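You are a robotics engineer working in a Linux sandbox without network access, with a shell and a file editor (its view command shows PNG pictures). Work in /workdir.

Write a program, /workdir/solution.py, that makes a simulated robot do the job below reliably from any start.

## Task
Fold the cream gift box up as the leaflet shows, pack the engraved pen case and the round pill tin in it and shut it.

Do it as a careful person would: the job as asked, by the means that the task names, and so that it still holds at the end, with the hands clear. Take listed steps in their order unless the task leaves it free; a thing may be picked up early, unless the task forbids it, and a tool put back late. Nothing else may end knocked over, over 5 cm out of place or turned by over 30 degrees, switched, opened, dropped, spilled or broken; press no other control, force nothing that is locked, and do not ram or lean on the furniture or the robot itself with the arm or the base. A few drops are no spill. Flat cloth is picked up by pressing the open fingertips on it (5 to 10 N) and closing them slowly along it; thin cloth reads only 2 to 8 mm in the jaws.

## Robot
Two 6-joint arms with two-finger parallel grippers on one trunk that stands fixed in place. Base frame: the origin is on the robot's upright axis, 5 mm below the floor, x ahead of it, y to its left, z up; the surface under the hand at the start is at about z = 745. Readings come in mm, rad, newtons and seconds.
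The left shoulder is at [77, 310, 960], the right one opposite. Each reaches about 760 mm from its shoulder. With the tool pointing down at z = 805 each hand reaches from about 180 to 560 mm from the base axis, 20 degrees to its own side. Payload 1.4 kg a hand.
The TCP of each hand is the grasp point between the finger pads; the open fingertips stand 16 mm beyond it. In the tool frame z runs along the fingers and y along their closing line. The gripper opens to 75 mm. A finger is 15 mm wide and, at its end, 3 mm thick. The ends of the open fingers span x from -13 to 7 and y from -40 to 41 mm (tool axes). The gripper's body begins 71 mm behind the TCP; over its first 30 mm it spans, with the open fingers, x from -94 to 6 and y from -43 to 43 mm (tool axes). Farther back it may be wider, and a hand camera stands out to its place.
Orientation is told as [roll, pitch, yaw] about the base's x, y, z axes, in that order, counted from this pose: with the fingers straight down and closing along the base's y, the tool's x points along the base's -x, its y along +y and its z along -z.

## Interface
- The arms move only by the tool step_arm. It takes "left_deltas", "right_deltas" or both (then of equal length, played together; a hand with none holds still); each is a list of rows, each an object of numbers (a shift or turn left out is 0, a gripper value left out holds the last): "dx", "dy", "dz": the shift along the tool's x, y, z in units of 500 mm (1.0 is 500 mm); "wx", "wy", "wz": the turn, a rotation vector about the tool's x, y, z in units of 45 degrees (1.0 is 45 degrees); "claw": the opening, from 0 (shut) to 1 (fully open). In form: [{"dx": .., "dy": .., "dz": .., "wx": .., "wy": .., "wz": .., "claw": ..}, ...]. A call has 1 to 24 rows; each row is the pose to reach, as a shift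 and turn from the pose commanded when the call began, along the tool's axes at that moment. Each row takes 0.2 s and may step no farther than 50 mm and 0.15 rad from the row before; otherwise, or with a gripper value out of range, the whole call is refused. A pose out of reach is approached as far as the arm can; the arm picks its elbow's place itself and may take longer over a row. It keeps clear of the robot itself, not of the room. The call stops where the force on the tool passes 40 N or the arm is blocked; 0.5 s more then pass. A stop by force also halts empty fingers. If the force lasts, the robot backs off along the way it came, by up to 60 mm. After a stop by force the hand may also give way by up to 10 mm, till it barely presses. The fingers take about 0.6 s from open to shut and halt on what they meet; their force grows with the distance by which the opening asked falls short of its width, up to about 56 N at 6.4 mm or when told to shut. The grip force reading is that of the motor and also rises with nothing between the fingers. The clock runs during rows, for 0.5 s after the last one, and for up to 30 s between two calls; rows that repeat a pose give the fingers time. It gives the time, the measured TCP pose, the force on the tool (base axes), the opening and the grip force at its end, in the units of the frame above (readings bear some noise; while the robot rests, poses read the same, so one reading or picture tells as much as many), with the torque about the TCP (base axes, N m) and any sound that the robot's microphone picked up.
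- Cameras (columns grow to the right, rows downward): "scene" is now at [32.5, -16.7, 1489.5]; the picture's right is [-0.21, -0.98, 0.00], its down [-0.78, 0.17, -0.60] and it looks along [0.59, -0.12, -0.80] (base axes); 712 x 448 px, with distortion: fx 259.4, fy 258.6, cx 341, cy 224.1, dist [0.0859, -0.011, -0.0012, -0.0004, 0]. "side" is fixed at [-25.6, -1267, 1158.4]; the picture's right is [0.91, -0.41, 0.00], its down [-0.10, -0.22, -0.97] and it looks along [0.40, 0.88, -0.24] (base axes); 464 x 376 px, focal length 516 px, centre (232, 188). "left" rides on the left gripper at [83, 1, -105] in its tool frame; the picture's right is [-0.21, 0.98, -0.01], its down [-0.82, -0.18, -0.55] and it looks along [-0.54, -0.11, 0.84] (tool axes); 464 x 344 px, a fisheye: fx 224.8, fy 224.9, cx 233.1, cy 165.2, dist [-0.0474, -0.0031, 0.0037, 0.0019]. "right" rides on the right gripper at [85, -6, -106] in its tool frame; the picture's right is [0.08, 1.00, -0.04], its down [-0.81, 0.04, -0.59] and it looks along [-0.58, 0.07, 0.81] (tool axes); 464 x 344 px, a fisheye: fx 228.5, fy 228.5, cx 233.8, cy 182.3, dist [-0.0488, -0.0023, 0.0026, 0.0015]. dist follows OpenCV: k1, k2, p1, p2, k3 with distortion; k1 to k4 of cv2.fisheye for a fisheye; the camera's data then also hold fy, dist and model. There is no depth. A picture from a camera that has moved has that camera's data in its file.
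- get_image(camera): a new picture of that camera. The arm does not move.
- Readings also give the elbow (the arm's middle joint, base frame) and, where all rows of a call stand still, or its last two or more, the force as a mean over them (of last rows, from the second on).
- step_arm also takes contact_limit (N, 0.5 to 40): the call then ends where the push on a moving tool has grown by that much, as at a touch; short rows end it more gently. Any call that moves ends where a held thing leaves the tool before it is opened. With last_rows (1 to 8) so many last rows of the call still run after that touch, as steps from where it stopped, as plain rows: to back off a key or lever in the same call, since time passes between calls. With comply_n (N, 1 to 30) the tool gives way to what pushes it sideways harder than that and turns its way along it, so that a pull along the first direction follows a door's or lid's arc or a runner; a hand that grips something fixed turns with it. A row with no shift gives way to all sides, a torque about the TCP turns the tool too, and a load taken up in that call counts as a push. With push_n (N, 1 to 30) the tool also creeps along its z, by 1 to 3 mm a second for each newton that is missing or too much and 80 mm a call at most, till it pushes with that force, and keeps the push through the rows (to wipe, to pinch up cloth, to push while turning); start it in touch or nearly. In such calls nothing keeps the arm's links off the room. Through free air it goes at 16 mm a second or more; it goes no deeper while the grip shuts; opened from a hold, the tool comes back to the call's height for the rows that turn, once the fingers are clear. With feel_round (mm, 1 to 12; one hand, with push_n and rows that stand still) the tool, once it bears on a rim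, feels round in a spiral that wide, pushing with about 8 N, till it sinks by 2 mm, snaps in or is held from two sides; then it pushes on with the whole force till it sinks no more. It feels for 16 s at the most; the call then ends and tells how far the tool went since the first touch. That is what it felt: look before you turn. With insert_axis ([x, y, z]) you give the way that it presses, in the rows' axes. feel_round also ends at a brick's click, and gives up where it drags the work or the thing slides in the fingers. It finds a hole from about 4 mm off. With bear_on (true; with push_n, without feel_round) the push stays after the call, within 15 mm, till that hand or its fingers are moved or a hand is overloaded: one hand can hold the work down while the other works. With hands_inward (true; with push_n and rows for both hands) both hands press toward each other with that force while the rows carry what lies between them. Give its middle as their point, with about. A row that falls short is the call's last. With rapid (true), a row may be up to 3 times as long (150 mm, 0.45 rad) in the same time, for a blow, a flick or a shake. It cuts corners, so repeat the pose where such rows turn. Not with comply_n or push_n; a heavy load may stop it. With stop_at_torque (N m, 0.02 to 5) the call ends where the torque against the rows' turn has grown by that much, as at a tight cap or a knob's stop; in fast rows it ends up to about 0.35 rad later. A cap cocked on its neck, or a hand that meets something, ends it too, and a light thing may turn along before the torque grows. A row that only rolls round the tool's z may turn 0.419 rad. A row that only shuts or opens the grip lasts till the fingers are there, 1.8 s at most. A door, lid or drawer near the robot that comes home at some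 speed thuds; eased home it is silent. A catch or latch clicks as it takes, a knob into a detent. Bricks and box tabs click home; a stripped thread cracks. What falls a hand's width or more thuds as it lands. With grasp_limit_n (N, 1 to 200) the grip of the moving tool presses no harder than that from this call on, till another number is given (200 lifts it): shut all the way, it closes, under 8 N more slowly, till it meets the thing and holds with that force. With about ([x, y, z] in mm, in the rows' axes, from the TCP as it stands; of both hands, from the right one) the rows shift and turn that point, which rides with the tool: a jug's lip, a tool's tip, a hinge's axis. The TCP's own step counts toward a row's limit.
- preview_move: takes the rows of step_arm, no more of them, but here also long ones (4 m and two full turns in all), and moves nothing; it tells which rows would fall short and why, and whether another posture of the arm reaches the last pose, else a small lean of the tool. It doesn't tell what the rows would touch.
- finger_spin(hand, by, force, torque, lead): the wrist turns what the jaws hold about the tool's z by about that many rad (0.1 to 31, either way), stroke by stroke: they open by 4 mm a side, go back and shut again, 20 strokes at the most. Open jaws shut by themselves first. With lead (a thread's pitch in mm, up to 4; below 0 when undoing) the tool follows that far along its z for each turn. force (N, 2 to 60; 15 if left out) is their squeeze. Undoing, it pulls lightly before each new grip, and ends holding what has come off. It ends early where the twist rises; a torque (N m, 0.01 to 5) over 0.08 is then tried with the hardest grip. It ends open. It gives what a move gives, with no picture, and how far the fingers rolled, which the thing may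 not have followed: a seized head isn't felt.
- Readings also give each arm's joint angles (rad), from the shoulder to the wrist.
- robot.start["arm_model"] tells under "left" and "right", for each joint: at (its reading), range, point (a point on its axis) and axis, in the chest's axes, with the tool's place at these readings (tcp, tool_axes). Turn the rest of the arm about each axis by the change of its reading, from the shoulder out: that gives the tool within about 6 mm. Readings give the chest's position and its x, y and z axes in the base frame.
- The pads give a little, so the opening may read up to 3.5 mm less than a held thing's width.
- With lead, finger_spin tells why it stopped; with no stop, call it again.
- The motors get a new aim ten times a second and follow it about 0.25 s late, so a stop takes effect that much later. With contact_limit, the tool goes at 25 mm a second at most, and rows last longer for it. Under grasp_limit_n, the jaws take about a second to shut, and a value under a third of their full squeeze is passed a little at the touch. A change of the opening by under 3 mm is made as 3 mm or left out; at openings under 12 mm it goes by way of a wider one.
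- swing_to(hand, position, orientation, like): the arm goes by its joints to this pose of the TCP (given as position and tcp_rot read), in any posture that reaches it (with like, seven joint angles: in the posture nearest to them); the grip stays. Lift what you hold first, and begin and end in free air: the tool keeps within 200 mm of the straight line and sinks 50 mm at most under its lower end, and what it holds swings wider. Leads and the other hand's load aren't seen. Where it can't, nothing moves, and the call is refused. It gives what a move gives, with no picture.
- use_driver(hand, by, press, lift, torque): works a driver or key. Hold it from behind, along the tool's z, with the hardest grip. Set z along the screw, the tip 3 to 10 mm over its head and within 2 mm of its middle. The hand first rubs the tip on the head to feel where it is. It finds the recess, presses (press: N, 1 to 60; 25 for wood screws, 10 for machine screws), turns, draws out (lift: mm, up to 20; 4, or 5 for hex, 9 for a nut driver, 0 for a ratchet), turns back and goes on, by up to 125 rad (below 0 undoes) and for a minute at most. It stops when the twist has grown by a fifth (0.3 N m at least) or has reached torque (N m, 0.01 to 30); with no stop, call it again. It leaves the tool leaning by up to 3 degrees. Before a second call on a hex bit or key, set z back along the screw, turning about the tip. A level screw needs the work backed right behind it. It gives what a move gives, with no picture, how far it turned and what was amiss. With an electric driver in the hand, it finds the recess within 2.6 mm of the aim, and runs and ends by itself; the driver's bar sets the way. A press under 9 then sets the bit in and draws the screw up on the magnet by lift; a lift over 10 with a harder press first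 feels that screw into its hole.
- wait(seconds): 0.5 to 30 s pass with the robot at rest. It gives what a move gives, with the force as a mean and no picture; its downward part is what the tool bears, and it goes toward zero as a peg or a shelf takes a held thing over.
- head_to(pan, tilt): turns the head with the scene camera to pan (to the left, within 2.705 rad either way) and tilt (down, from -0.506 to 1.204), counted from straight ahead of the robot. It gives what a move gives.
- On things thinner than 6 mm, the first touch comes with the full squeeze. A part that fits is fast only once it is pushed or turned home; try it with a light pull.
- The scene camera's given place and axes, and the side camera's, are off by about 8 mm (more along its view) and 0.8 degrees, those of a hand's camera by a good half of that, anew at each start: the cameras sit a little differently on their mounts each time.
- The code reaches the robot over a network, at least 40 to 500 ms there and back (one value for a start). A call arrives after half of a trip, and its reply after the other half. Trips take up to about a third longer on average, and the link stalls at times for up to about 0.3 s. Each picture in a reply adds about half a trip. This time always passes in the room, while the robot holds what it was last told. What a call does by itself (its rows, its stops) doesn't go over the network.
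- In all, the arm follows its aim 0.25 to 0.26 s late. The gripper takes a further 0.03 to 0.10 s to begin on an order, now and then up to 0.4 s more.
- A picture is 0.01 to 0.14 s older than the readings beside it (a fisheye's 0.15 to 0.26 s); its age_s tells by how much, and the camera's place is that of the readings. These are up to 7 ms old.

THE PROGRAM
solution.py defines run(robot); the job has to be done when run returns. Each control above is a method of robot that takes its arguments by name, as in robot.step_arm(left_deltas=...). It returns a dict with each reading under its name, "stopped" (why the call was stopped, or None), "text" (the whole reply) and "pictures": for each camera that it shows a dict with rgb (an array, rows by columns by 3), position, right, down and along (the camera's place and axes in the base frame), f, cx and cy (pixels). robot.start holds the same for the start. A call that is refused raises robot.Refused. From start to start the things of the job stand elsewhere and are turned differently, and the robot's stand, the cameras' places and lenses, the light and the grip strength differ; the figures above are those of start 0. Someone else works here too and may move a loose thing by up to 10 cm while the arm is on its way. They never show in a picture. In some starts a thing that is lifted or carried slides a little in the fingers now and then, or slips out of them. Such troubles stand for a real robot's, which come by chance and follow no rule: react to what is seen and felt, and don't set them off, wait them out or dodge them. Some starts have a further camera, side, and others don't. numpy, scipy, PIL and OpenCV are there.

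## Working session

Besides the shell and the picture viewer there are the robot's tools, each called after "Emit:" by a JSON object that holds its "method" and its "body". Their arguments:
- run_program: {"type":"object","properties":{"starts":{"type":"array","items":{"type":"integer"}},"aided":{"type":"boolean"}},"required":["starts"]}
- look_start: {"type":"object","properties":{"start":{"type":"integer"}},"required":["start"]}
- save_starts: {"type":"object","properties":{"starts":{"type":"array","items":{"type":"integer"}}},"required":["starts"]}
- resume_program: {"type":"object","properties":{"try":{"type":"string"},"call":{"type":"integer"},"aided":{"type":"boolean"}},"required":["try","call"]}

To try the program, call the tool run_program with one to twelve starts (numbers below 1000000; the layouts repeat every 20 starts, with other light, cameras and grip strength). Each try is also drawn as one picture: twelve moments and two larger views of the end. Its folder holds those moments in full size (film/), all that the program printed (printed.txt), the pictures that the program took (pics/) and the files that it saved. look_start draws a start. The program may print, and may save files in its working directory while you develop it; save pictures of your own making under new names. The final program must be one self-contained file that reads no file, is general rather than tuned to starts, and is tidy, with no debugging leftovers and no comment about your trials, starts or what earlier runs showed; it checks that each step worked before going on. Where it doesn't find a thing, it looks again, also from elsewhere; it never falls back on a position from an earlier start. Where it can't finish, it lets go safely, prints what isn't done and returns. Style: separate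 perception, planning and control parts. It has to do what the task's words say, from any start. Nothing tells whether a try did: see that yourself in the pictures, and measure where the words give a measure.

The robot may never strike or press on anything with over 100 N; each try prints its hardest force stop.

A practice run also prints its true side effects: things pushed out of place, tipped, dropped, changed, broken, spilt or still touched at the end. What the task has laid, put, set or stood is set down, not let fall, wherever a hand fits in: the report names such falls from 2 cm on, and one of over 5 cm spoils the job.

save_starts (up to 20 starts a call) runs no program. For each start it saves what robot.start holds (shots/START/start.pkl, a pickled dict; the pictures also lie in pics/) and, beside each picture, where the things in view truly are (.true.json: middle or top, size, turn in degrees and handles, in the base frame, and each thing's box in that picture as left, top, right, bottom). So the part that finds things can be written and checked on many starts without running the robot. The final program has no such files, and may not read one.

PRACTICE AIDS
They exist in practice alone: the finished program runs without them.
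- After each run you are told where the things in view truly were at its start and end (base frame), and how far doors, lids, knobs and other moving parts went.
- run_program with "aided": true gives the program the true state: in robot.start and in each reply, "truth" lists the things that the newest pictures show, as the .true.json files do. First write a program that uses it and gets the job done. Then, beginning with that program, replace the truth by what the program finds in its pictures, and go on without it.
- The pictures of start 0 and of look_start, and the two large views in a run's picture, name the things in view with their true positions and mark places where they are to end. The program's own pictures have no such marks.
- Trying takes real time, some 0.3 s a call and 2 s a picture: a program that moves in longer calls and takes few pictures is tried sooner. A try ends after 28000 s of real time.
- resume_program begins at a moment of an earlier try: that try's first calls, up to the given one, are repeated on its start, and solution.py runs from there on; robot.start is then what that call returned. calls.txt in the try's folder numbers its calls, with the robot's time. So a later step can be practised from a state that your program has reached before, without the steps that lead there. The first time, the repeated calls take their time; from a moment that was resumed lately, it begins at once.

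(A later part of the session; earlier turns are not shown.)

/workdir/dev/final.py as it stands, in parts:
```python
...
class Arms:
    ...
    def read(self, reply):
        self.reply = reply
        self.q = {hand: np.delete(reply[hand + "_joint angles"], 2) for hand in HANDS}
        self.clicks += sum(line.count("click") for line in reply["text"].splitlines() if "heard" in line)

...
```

```bash
cd /workdir/dev && head -c 29000 see.py
```

```text
def sample(image, pixels):
    at = np.asarray(pixels, np.float32).reshape(len(pixels), -1, 2)
    values = cv2.remap(image, at, None, cv2.INTER_LINEAR)
    return values.reshape(pixels.shape[:-1] + image.shape[2:])


def grid(*axes):
    return np.stack(np.meshgrid(*axes, indexing="ij"), -1).astype(float)


def split(values):
    """The level that best parts some values into two groups."""
    values = np.sort(values)
    low = np.arange(1, len(values))
    sums = np.cumsum(values - values.mean())[:-1]
    return values[np.argmax(sums ** 2 / (low * (len(values) - low)))]


def lit_colour(colours):
    return np.median(colours[colours.sum(1) > 0.7 * np.percentile(colours.sum(1), 92)], 0)


class Picture(Camera):
    """A picture whose pixels are sorted into the pale card and the warmer, darker table top."""

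    def __init__(self, pic):
        super().__init__(pic)
        self.rgb, self.bloom = self.rgb.astype(np.float32), 0.0
        self.smooth = cv2.GaussianBlur(self.rgb, (0, 0), 0.8)
        self.table = self.card = self.pale = self.light = self.vote = None

    def colours(self, points):
        colours = sample(self.smooth, self.project(points))
        return colours[colours.sum(1) > 45]

    def guess_palette(self, height):
        """The table's colour and the card's, from a picture that shows much of both and little else."""
        work = grid(np.arange(230, 560, 8), np.arange(-450, 450, 8), [height]).reshape(-1, 3)
        colours = np.vstack([self.colours(work), [[90, 50, 40], [200, 200, 180]]])
        redness = colours[:, 0] / (colours.sum(1) + 20)
        warm = redness > split(redness)
        return np.median(colours[warm], 0), lit_colour(colours[~warm])

    def sort(self, table, card):
        self.table, self.card = table, card
        weights = np.array([-self.table[1:].sum() / self.table[0], 1, 1])
        weights = (weights / max(self.card @ weights, 20)).astype(np.float32)
        self.pale = self.rgb @ weights
        self.light = self.rgb.sum(-1) / np.float32(self.card.sum())
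        lit = self.smooth.sum(-1) / np.float32(self.card.sum())
        self.vote = np.clip((self.smooth @ weights / np.maximum(lit, 0.1) - 0.55) * 4, -1, np.clip(lit * 6 - 1.5, 0, 1))
        return self


class HandPicture(Picture):
    """A picture from a hand's camera, whose true place follows from the arm's model."""

    def __init__(self, pic, model, q, drive):
        super().__init__(pic)
        pos, rot = forward(model.hand, q)
        self.mount = rot.T @ (self.pos - pos), rot.T @ self.rot
        self.model, self.posture = model, (q, drive, model.weight(q))
        self.locate()

    def locate(self):
        pos, rot = self.model.pose(*self.posture)
        self.pos = pos + rot @ (self.mount[0] + self.model.camera_shift)
        self.rot = rot @ self.model.camera_tilt @ self.mount[1]


class Rim:
    """Points spread along the edges of all panels."""

    def __init__(self, box, spacing=6.0):
        self.blend, self.outward, cuts = {}, {}, []
        flat = box.folded(dict.fromkeys(box.angles, 0.0))
        for name, panel in box.panels.items():
            corners, rows, outward = np.eye(len(panel.outline)), [], []
            for i, edge in enumerate(np.roll(panel.outline, -1, 0) - panel.outline):
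                count = int(np.linalg.norm(edge) / spacing)
                for share in (np.arange(count) + 0.5) / max(count, 1):
                    row = corners[i] * (1 - share) + corners[(i + 1) % len(corners)] * share
                    x, y = row @ panel.outline
                    if not (name == "inner" and x > panel.length - 1 and TABS[0] < abs(y) / box.size[0] < TABS[1]):
                        rows.append(row)
                        outward.append(unit([edge[1], -edge[0], 0]))
            self.blend[name], self.outward[name] = np.array(rows), np.array(outward)
        points, outward, _ = self.on(flat)
        self.cut = flat.distances(points + outward).min(0) > 0.5 - CARD / 2

    def points(self, box):
        return np.vstack([blend @ box.corners(name) for name, blend in self.blend.items()])

    def on(self, box):
        axes = {name: box.frame(name)[1] for name in self.blend}
        return (self.points(box), np.vstack([out @ axes[name].T for name, out in self.outward.items()]),
                np.vstack([np.tile(axes[name][:, 2], (len(out), 1)) for name, out in self.outward.items()]))

    def seen(self, box, camera):
        """Which points lie on the box's outline, and which on a cut edge in front of other card."""
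        points, outward, normal = self.on(box)
        distance = np.linalg.norm(points - camera.pos, axis=1)[:, None]
        view = (points - camera.pos) / distance
        face, edge = (view * normal).sum(1)[:, None], (view * outward).sum(1)[:, None]
        across = (outward * face - normal * edge) * np.sign(face) / np.maximum(np.hypot(face, edge), 1e-6)
        shift = normal * np.sign(face) * np.where(edge < 0, CARD / 2, -CARD / 2)
        reach = across * 3 * distance / camera.focal[0]
        probes = [points + shift + across * 0.6, points + shift + reach, points - reach, points + outward * 0.3]
        close, outer, inner, own = box.hit(camera.pos, np.array(probes))
        outline = np.isinf(close) & np.isinf(outer) & np.isfinite(inner)
        ridge = self.cut & (edge[:, 0] < -0.4) & (own > 0.999) & np.isfinite(outer) & np.isfinite(inner)
        return outline, ridge, shift * outline[:, None], np.cross(normal, outward), across


class Edges:
    """Where a picture shows the box's edges, looked for within some pixels of where they are expected."""

    def __init__(self, rim, box, picture, reach):
        outline, ridge, shift, along, across = rim.seen(box, picture)
        points = rim.points(box) + shift
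        pixels = picture.project(points)
        tangent = picture.project(points + along) - pixels
        normal = tangent[:, ::-1] * [1, -1] / np.maximum(np.linalg.norm(tangent, axis=1), 1e-9)[:, None]
        normal *= np.sign(((picture.project(points + across) - pixels) * normal).sum(1))[:, None]
        steps = np.arange(-reach - 3, reach + 3.1, 0.5)
        probes = (pixels[:, None, None] + normal[:, None, None] * steps[:, None, None]
                  + tangent[:, None, None] * np.linspace(-2.5, 2.5, 3)[:, None])
        pale, light, vote = (sample(image, probes).mean(2) for image in (picture.pale, picture.light, picture.vote))
        drop = pale[:, 4:-8] - pale[:, 8:-4]
        dip = ((light[:, 2:-10] + light[:, 10:-2]) / 2 - light[:, 6:-6]) / np.maximum(light.mean(1)[:, None], 0.1)
        on_table = (vote[:, 1:-11] > -0.2) & (vote[:, 12:] < -0.3)
        on_card = light[:, 10:-2] > 1.06 * light[:, 6:-6]
        strength = np.where(outline[:, None], drop, dip)
        rated = strength * np.where(outline[:, None], on_table, on_card & ridge[:, None])
        best, rows = np.clip(rated.argmax(1), 1, rated.shape[1] - 2), np.arange(len(points))
        before, peak, after = (strength[rows, best + k] for k in (-1, 0, 1))
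        offset = steps[6 + best] + 0.25 * np.clip((after - before) / np.maximum(2 * peak - before - after, 1e-6), -2, 2)
        framed = (probes.min((1, 2)) > 0).all(1) & (probes.max((1, 2)) < np.array(picture.pale.shape[::-1]) - 1).all(1)
        self.found = (rated[rows, best] > 0.1) & framed
        self.share = (self.found & outline).sum() / max((framed & outline).sum(), 1)
        self.pixels, self.normal = (pixels + normal * offset[:, None])[self.found], normal[self.found]
        self.shift, self.outline, self.picture = shift[self.found], outline[self.found], picture

    def misses(self, points):
        pixels = self.picture.project(points[self.found] + self.shift)
        return ((pixels - self.pixels) * self.normal).sum(1) + self.picture.bloom * self.outline


def fit(misses, start, noise, rounds=4):
    """Robust least squares for unknowns that are scaled to be about 0 plus or minus 1."""
    x, unit_steps = np.array(start, float), np.eye(len(start))
    for _ in range(rounds):
        now = misses(x) / noise
        slopes = np.column_stack([(misses(x + step * 1e-3) / noise - now) / 1e-3 for step in unit_steps])
        change = np.zeros(len(x))
        for _ in range(6):
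            weighted = slopes.T / (1 + 3 * (now + slopes @ change) ** 2)
            change = -np.linalg.solve(weighted @ slopes + unit_steps, weighted @ now + x)
        x += change
    return x


class TopView:
    """A picture redrawn on the table's plane, as seen from above."""

    STEP, CORNER, SHAPE = 2.0, np.array([100.0, -760.0]), (400, 760)

    def __init__(self, picture, height):
        self.picture, self.height = picture, height
        self.points = grid(*(c + self.STEP * np.arange(n) for c, n in zip(self.CORNER, self.SHAPE)), [height])[:, :, 0]
        pixels, sights = picture.project(self.points), (self.points - picture.pos).astype(np.float32)
        self.rays = sights / np.linalg.norm(sights, axis=-1, keepdims=True)
        self.rgb, self.vote = sample(picture.smooth, pixels), sample(picture.vote, pixels)
        self.shown = sample(np.ones_like(picture.vote), pixels) > 0.99

    def keep(self, mask):
        self.shown &= mask
        self.vote *= self.shown

    def hide(self, balls):
        """Leaves out what some balls cover."""
        sights = (balls[:, :3] - self.picture.pos).astype(np.float32)
        tangents = np.sqrt(np.maximum((sights ** 2).sum(1) - (balls[:, 3] + 5) ** 2, 0))
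        free = self.shown.copy()
        free[self.shown] = (self.rays[self.shown] @ sights[tangents > 60].T < tangents[tangents > 60]).all(1)
        self.keep(free)

    def cells(self, points):
        eye = self.picture.pos
        ground = eye + (points - eye) * ((eye[2] - self.height) / np.maximum(eye[2] - points[:, 2], 5))[:, None]
        return ((ground[:, :2] - self.CORNER) / self.STEP)[:, ::-1]

    def drawn(self, solids):
        """What some convex solids, each given by its corners, cover."""
        mask = np.zeros(self.SHAPE, np.uint8)
        for corners in solids:
            cv2.fillConvexPoly(mask, cv2.convexHull(np.round(self.cells(corners) * 16).astype(np.int32)), 1, shift=4)
        return mask

    def hull(self, mask):
        cells = cv2.convexHull(np.argwhere(mask).astype(np.int32))
        return cv2.approxPolyDP(cells, 1.5, True)[:, 0] * self.STEP + self.CORNER

    def search(self, votes, solids, ring, coarse=1):
        """The shift at which some solids cover the most votes, with the fewest in a ring round them."""
        mask = self.drawn(solids)
        pattern = 2.0 * mask - cv2.dilate(mask, disc(ring / self.STEP))
        x, y, w, h = cv2.boundingRect((pattern != 0).astype(np.uint8))
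        if min(w, h) < 4:
            return -np.inf, np.zeros(3)
        pattern = pattern[y:y + h:coarse, x:x + w:coarse].astype(np.float32)
        scores = cv2.matchTemplate(np.pad(votes, 30)[::coarse, ::coarse].astype(np.float32), pattern, cv2.TM_CCORR)
        cell = np.array(np.unravel_index(scores.argmax(), scores.shape)) * coarse - 30 - (y, x)
        return scores.max() / np.abs(pattern).sum(), np.r_[cell * self.STEP, 0]


def disc(radius):
    return cv2.getStructuringElement(cv2.MORPH_ELLIPSE, (2 * int(radius) + 1,) * 2)


def largest(mask, radius):
    """The largest patch of a mask, without its parts that are thinner than a disc."""
    count, labels, stats, _ = cv2.connectedComponentsWithStats(cv2.morphologyEx(mask.astype(np.uint8), cv2.MORPH_OPEN, disc(radius)))
    return labels == (1 + stats[1:, cv2.CC_STAT_AREA].argmax() if count > 1 else -1)


def search_box(view, box, turns):
    """The best place for a box of a known shape, and how well it fits there (1 at most)."""
    tries = [box.placed(box.origin, box.yaw + np.radians(angle)) for angle in turns]
    (score, shift), box = max(((view.search(view.vote, b.slabs(), 20, 2), b) for b in tries), key=lambda t: t[0][0])
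    return box.placed(box.origin + shift, box.yaw), score


def least(name):
    """The smallest angle that a crease can have: only the ears are free to bend backward."""
    return -48 if "ear" in name else 0


def likeness(view, rim, box):
    """How well a shape covers the card in a picture, and has its cut edges where card turns dark."""
    picture, (_, ridge, _, _, across) = view.picture, rim.seen(box, view.picture)
    points = rim.points(box)[ridge]
    edge, behind = (sample(picture.smooth, picture.project(np.vstack([p, box.origin]))).sum(-1) + 1
                    for p in (points, points + 7 * across[ridge]))
    return view.vote[view.drawn(box.slabs()) > 0].sum() + 60 * (np.clip(1 - edge / behind, 0, 0.3) - 0.07).sum()


def search_folds(box, loose, score):
    """Tries each crease at all its angles, the loosest first and in the finest steps."""
    for name in sorted(loose, key=loose.get, reverse=True) * 2:
        angles = np.r_[box.angles[name], np.arange(least(name), 115, 4 if loose[name] > 5 else 8)]
        box = max((box.folded({name: angle}) for angle in angles), key=score)
    return box


def fit_box(picture, rim, box, loose):
    """Brings the box's edges onto the picture's."""
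    spread = np.r_[15, 15, 0.08, list(loose.values())]

    def shape(x):
        x = x * spread
        angles = {name: max(box.angles[name] + change, least(name) - 3) for name, change in zip(loose, x[3:])}
        if box.angles["base"] and "back" in angles:
            angles["base"] = -angles["back"]
        return box.placed(box.origin + [x[0], x[1], 0], box.yaw + x[2]).folded(angles)

    x = np.zeros(len(spread))
    for reach in (4, 3, 2, 1.5):
        edges = Edges(rim, shape(x), picture, reach)
        x = fit(lambda x, edges=edges: edges.misses(rim.points(shape(x))), x, reach / 2, 2)
    return shape(x)


def unlike(rgb, colour, darkest, brightest):
    """How far pixels are from all shades of a colour."""
    shade = np.clip((rgb * colour).sum(-1) / (colour ** 2).sum(-1), darkest, brightest)[..., None] * colour
    return np.linalg.norm(rgb - shade, axis=-1) / np.linalg.norm(shade, axis=-1)


def misfit(view, box):
    """The area in square cm where the table shows in place of card, and that where card shows beside the box."""
    mask, shaded = view.drawn(box.slabs()), view.drawn(box.slabs(box.overhanging(view.picture.pos)))
    border = cv2.erode(mask - shaded, disc(1)) > cv2.erode(mask, disc(9))
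    missing = border & (view.vote < -0.9) & (view.rgb.sum(-1) > 0.6 * view.picture.table.sum())
    extra = (cv2.dilate(mask, disc(15)) > cv2.dilate(mask, disc(2))) & (view.vote > 0.8)
    return np.array([missing.sum(), extra.sum()]) * view.STEP ** 2 / 100


class Table:
    """The table top's outline, the part of the picture that shows it, and the leaflet that stands on it."""

    def __init__(self, view, box):
        blank = cv2.dilate(view.drawn(box.slabs()), disc(5)) > 0
        top = largest((view.vote < 0) & (unlike(view.rgb, view.picture.table, 0.6, 1.6) < 0.15) | blank, 14)
        top &= self.within_edges(view, top, blank)
        self.outline = view.hull(top & ~blank)
        within = beyond(view.points[..., :2], self.outline) < -4
        board = largest(within & (view.vote > 0.3) & ~blank, 12)
        self.bare = within & (cv2.dilate(board.astype(np.uint8), disc(6)) == 0)
        self.leaflet = self.stand(view, board) if board.sum() * view.STEP ** 2 > 9000 else None

    @staticmethod
    def within_edges(view, top, blank):
        """Cuts off the table's legs, which show below its near edge, and floor of a like colour beside it."""
        x, y = view.points[..., 0], view.points[..., 1]
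        first, columns = top.argmax(0), np.arange(top.shape[1])
        open_edge = top.any(0) & ~blank[first, columns] & (abs(y[0]) < 420)
        slope, start = siegelslopes(x[first, columns][open_edge], y[0, open_edge])
        along = np.ma.array(y + slope * x, mask=~top)[abs(x[:, 0] - start - 340) < 240]
        right, left = np.percentile(along.min(1).compressed(), 70), np.percentile(along.max(1).compressed(), 30)
        return (x > start + slope * y - 3) & (y + slope * x > right - 3) & (y + slope * x < left + 3)

    @staticmethod
    def stand(view, board):
        """A plate that rises from the leaflet's lower edge: its middle, axes and half size."""
        hull = view.hull(board)
        sides = np.roll(hull, -1, 0) - hull
        along = unit([*sides[sides[:, 1].argmin()], 0])
        back = np.cross(EZ, along)
        points = view.points[board]
        foot = points[points @ back < (points @ back).min() + 30] @ along
        up = unit(EZ + 0.3 * back)
        middle = back * ((points @ back).min() - 4) + along * (foot.min() + foot.max()) / 2 + EZ * view.height + up * 155
        return middle, np.column_stack([along, up, np.cross(along, up)]), np.array([np.ptp(foot) / 2 + 10, 175, 0])


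def usual_colour(view, where):
    """The colour that prevails round each place, among the given places."""
    light = view.rgb.mean(-1, keepdims=True) + 1
    parts = np.dstack([120 * view.rgb / light, light])
    filled = np.where(where[..., None], parts, np.median(parts[where], 0) if where.any() else 0)
    parts = cv2.medianBlur(np.clip(filled, 0, 255).astype(np.uint8), 81) + np.float32(0.5)
    return parts[..., :3] * parts[..., 3:] / 120


def search_thing(view, floor, thing, near):
    """The best place for a thing on the table or the box's floor, and how well it fits there."""
    bare = view.shown & (view.drawn([near.corners()] if near else []) == 0)
    ground = np.where(floor[..., None], usual_colour(view, bare & floor), usual_colour(view, bare & ~floor))
    if near:
        view.keep(cv2.dilate(view.drawn([near.corners()]), disc(20)) > 0)
    golden = 1 - view.rgb[..., 2] / (view.rgb[..., 0] + 1) * ground[..., 0] / ground[..., 2]
    glinting = view.rgb[..., 2] > np.maximum(1.2 * ground[..., 2], 215)
    on_card = unlike(view.rgb, ground, 0.8, 2.0) / 0.08 * (golden < 0.2) if thing.round else np.where(glinting, 3, golden / 0.09)
    odd = np.where(floor, on_card, unlike(view.rgb, ground, 0.55, 1.15) / 0.08)
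    bright = view.rgb[..., 1] > np.where(floor, 0.7, 0.55) * view.picture.card[1]
    votes = np.where(view.shown, np.clip(odd - 1.6, -1, 1), -0.3)
    votes = np.where((bright == thing.round) & (votes > 0), votes * 0.6, votes)
    tries = [thing.placed(thing.centre, yaw) for yaw in np.arange(0, np.pi, np.pi if thing.round else np.pi / 60)]
    (score, shift), thing = max(((view.search(votes, [t.corners()], 10), t) for t in tries), key=lambda t: t[0][0])
    thing = thing.placed(thing.centre + shift, thing.yaw)
    if score < 0.2:
        return thing, score
    tries = [Thing(thing.size * scale, thing.centre, thing.yaw) for scale in (0.94, 1.0, 1.06)]
    (score, shift), thing = max(((view.search(votes, [t.corners()], 10), t) for t in tries), key=lambda t: t[0][0])
    return thing.placed(thing.centre + shift, thing.yaw), score


def centre_on_rim(view, tin):
    """Moves a round thing to where the picture changes most sharply across its rim; its shadow is softer."""
    rays = np.array([[np.cos(angle), np.sin(angle), 0] for angle in np.radians(range(0, 360, 10))])
    shifts = grid(np.arange(-20, 21), np.arange(-20, 21), [0]).reshape(-1, 3)
    points = tin.centre + EZ * tin.size[2] + shifts[:, None, None] + np.arange(20, 34, 1.5)[:, None, None] * rays
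    cells = view.cells(points.reshape(-1, 3)).reshape(*points.shape[:3], 2)
    light, shown = np.log(sample(view.rgb, cells).sum(-1) + 10), sample(view.shown.astype(np.float32), cells)
    steps = np.minimum(np.abs(light[:, 3:] - light[:, :-3]), 0.25) - 0.08
    return tin.placed(tin.centre + shifts[(steps * shown[:, 3:] * shown[:, :-3]).sum(2).max(1).argmax()], tin.yaw)


def calibrate(box, scene, views):
    """Fits the blank's size and place, the head camera's place and the arms' errors to all pictures at once.

    Also tells what share of the blank's outline was found in each picture.
    """
    rim, models = Rim(box), list({view.model.hand: view.model for view in views}.values())
    spread = np.r_[[15.0, 15, 5], [30, 30, 12], 0.1, [8.0] * 3, [0.012] * 3, [0.5] * 3]
    told_pos, told_rot = scene.pos, scene.rot

    def apply(x):
        size, shift, yaw, place, tilt, bloom = np.split(x[:len(spread)] * spread, [3, 6, 7, 10, 13])
        scene.pos, scene.rot, scene.bloom = told_pos + place, from_rotvec(tilt) @ told_rot, bloom[2]
        for model, scores in zip(models, x[len(spread):].reshape(-1, len(ArmModel.SPREAD))):
            model.set(scores)
        for view in views:
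            view.locate()
            view.bloom = bloom[HANDS.index(view.model.hand)]
        return Box(box.size + size, box.origin + shift, box.yaw + yaw[0], box.angles)

    def misses(x):
        points = rim.points(apply(x))
        return np.concatenate([e.misses(points) for e in edges])

    x = np.zeros(len(spread) + len(models) * len(ArmModel.SPREAD))
    for reach in (45, 30, 20, 12, 8, 5, 3, 2, 2):
        shape = apply(x)
        edges = [Edges(rim, shape, scene, min(reach, 8))] + [Edges(rim, shape, view, reach) for view in views]
        x = fit(misses, x, reach / 2, 1)
    return apply(x), np.array([e.share for e in edges])


class Eyes:
    """Takes pictures and keeps the world up to date from them."""

    def __init__(self, robot, arms, world):
        self.robot, self.arms, self.world = robot, arms, world
        self.height, self.first, self.rim, self.palettes = 745.0, None, None, {}

    def shot(self, camera):
        return self.robot.get_image(camera=camera)["pictures"][camera]

    def through(self, hand):
        self.arms.pause()
        return HandPicture(self.shot(hand), self.arms.models[hand], self.arms.q[hand], self.arms.pull(hand))

    def overview(self, hand=None):
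        picture = (self.through(hand) if hand else Picture(self.shot("scene"))).sort(*self.palettes[hand or "scene"])
        if not hand:
            picture.pos, picture.rot, picture.bloom = self.first.pos, self.first.rot, self.first.bloom
        view = TopView(picture, self.height)
        view.keep(self.world.table.bare)
        for hand in HANDS:
            view.hide(self.arms.balls(hand))
        return view

    def box_view(self, hand=None):
        view = self.overview(hand)
        for thing in self.world.things.values():
            view.hide(thing.balls)
        return view

    def find_blank(self):
        for pan, nod in ((0, 1.1), (0.25, 1.0), (-0.25, 1.0)):
            self.robot.head_to(pan=pan, tilt=nod)
            self.robot.wait(seconds=1)
            shot = self.shot("scene")
            palette = self.palettes["scene"] = Picture(shot).guess_palette(self.height)
            view, finds = TopView(Picture(shot).sort(*palette), self.height), []
            for yaw in (0, np.pi):
                box = search_box(view, Box((195, 175, 51), (420, 0, self.height), yaw), range(-88, 90, 4))[0]
                picture = Picture(shot).sort(*palette)
                finds.append((*calibrate(box, picture, []), picture))
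            box, share, self.first = max(finds, key=lambda find: find[1][0])
            if share[0] > 0.5:
                self.adopt(box)
                return True
        return False

    def learn_colours(self, views):
        """Finds how the table and the card look to the hands' cameras, at places that the head camera shows."""
        above = TopView(self.first, self.height)
        blank = above.drawn(self.world.box.slabs())
        bare = self.world.table.bare & (above.vote < -0.5) & (cv2.dilate(blank, disc(50)) > cv2.dilate(blank, disc(12)))
        for hand in HANDS:
            table, card = (np.vstack([view.colours(above.points[where][::23]) for view in views if view.model.hand == hand] + [usual])
                           for where, usual in zip((bare, cv2.erode(blank, disc(12)) > 0), self.palettes["scene"]))
            self.palettes[hand] = np.median(table, 0), lit_colour(card)
        for view in views:
            view.sort(*self.palettes[view.model.hand])

    def learn(self, views):
        self.learn_colours(views)
        box, shares = calibrate(self.world.box, self.first, views)
        hands = np.array([view.model.hand for view in views])
        if all(np.median(shares[1:][hands == hand]) > 0.45 for hand in HANDS):
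            self.adopt(box)
            self.world.doubt = 0.0

    def adopt(self, box):
        self.height, self.rim = box.origin[2], Rim(box)
        self.world.box, self.world.table = box, Table(TopView(self.first, self.height), box)

    def box_moved(self):
        return misfit(self.box_view(), self.world.box)[0] > 9

    def track(self, expected, mishaps=(), side_views=()):
        """Finds the box again: it may be as a move was to leave it, as it was before, or otherwise."""
        before, view, finds = self.world.box, self.box_view(), []
        guesses = {expected, before, *map(expected.folded, mishaps)}
        creases = [name for name in before.panels if name != "base"]
        changed = {name: 12.0 for name in creases if any(guess.angles[name] != before.angles[name] for guess in guesses)}
        loose = {name: changed.get(name, 1.5) for name in creases}
        if 12 < before.slope("lid") < 45:
            guesses |= {guess.folded({"base": -guess.angles["back"]}) for guess in guesses
                        if not guess.angles["base"] and guess.slope("lid") < 45}
        foreseen = np.array([[guess.angles[name] for name in creases] for guess in guesses])
        unplanned = np.array([guess is not expected for guess in guesses])

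        def score(box):
            misses = (foreseen - [box.angles[name] for name in creases]) / list(loose.values())
            surprise = (np.minimum(misses ** 2, 6).sum(1) + unplanned).min()
            return sum(likeness(each, self.rim, box) for each in (view, *side_views)) - 12 * surprise

        for turns, searched in ((range(-10, 11, 2), changed), (range(-60, 61, 3), loose)):
            for guess in guesses:
                box = search_folds(fit_box(view.picture, self.rim, search_box(view, guess, turns)[0], {}), searched, score)
                finds.append(fit_box(view.picture, self.rim, box, {n: s for n, s in loose.items() if n in changed or box.angles[n]}))
            self.world.box = max(finds, key=score)
            if misfit(view, self.world.box).sum() < 7:
                return

    def find_thing(self, name, hand=None, near=None):
        """Looks for a thing from the head or from a hand, everywhere or near a guess."""
        view, box = self.overview(hand), self.world.box
        for thing in (thing for known, thing in self.world.things.items() if known != name):
            view.hide(thing.balls)
        base, *rest = box.slabs()
        view.keep((cv2.dilate(view.drawn(rest), disc(2)) == 0) & (np.abs(view.points[..., :2]) < (790, 620)).all(-1))
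        thing, score = search_thing(view, view.drawn([base]) > 0, THINGS[name].placed((near.centre if near else box.origin), 0), near)
        found = score > (0.27 if near else 0.4)
        inside = (np.abs((thing.centre - box.origin) @ box.rot)[:2] < box.size[:2] / 2).all()
        if inside and thing.round:
            thing = centre_on_rim(view, thing)
        sight = unit(thing.centre - view.picture.pos)
        if hand and near and sight[2] > -0.8:
            found &= np.linalg.norm(thing.centre - near.centre) < 14
            vague = unit(sight * [1, 1, 0])
            thing = thing.placed(thing.centre + vague * (vague @ (near.centre - thing.centre)), thing.yaw)
        if found:
            self.world.things[name] = thing.placed([*thing.centre[:2], self.height + CARD * inside], thing.yaw)
        return found
```

```bash
cd /workdir/dev && bash mk lab.py && python -c "import ast;ast.parse(open('../solution.py').read())" && awk 'length>120' final.py | wc -l; python -m pyflakes final.py 2>&1 | head -3
```

```text
67
python3.13: No module named pyflakes
```

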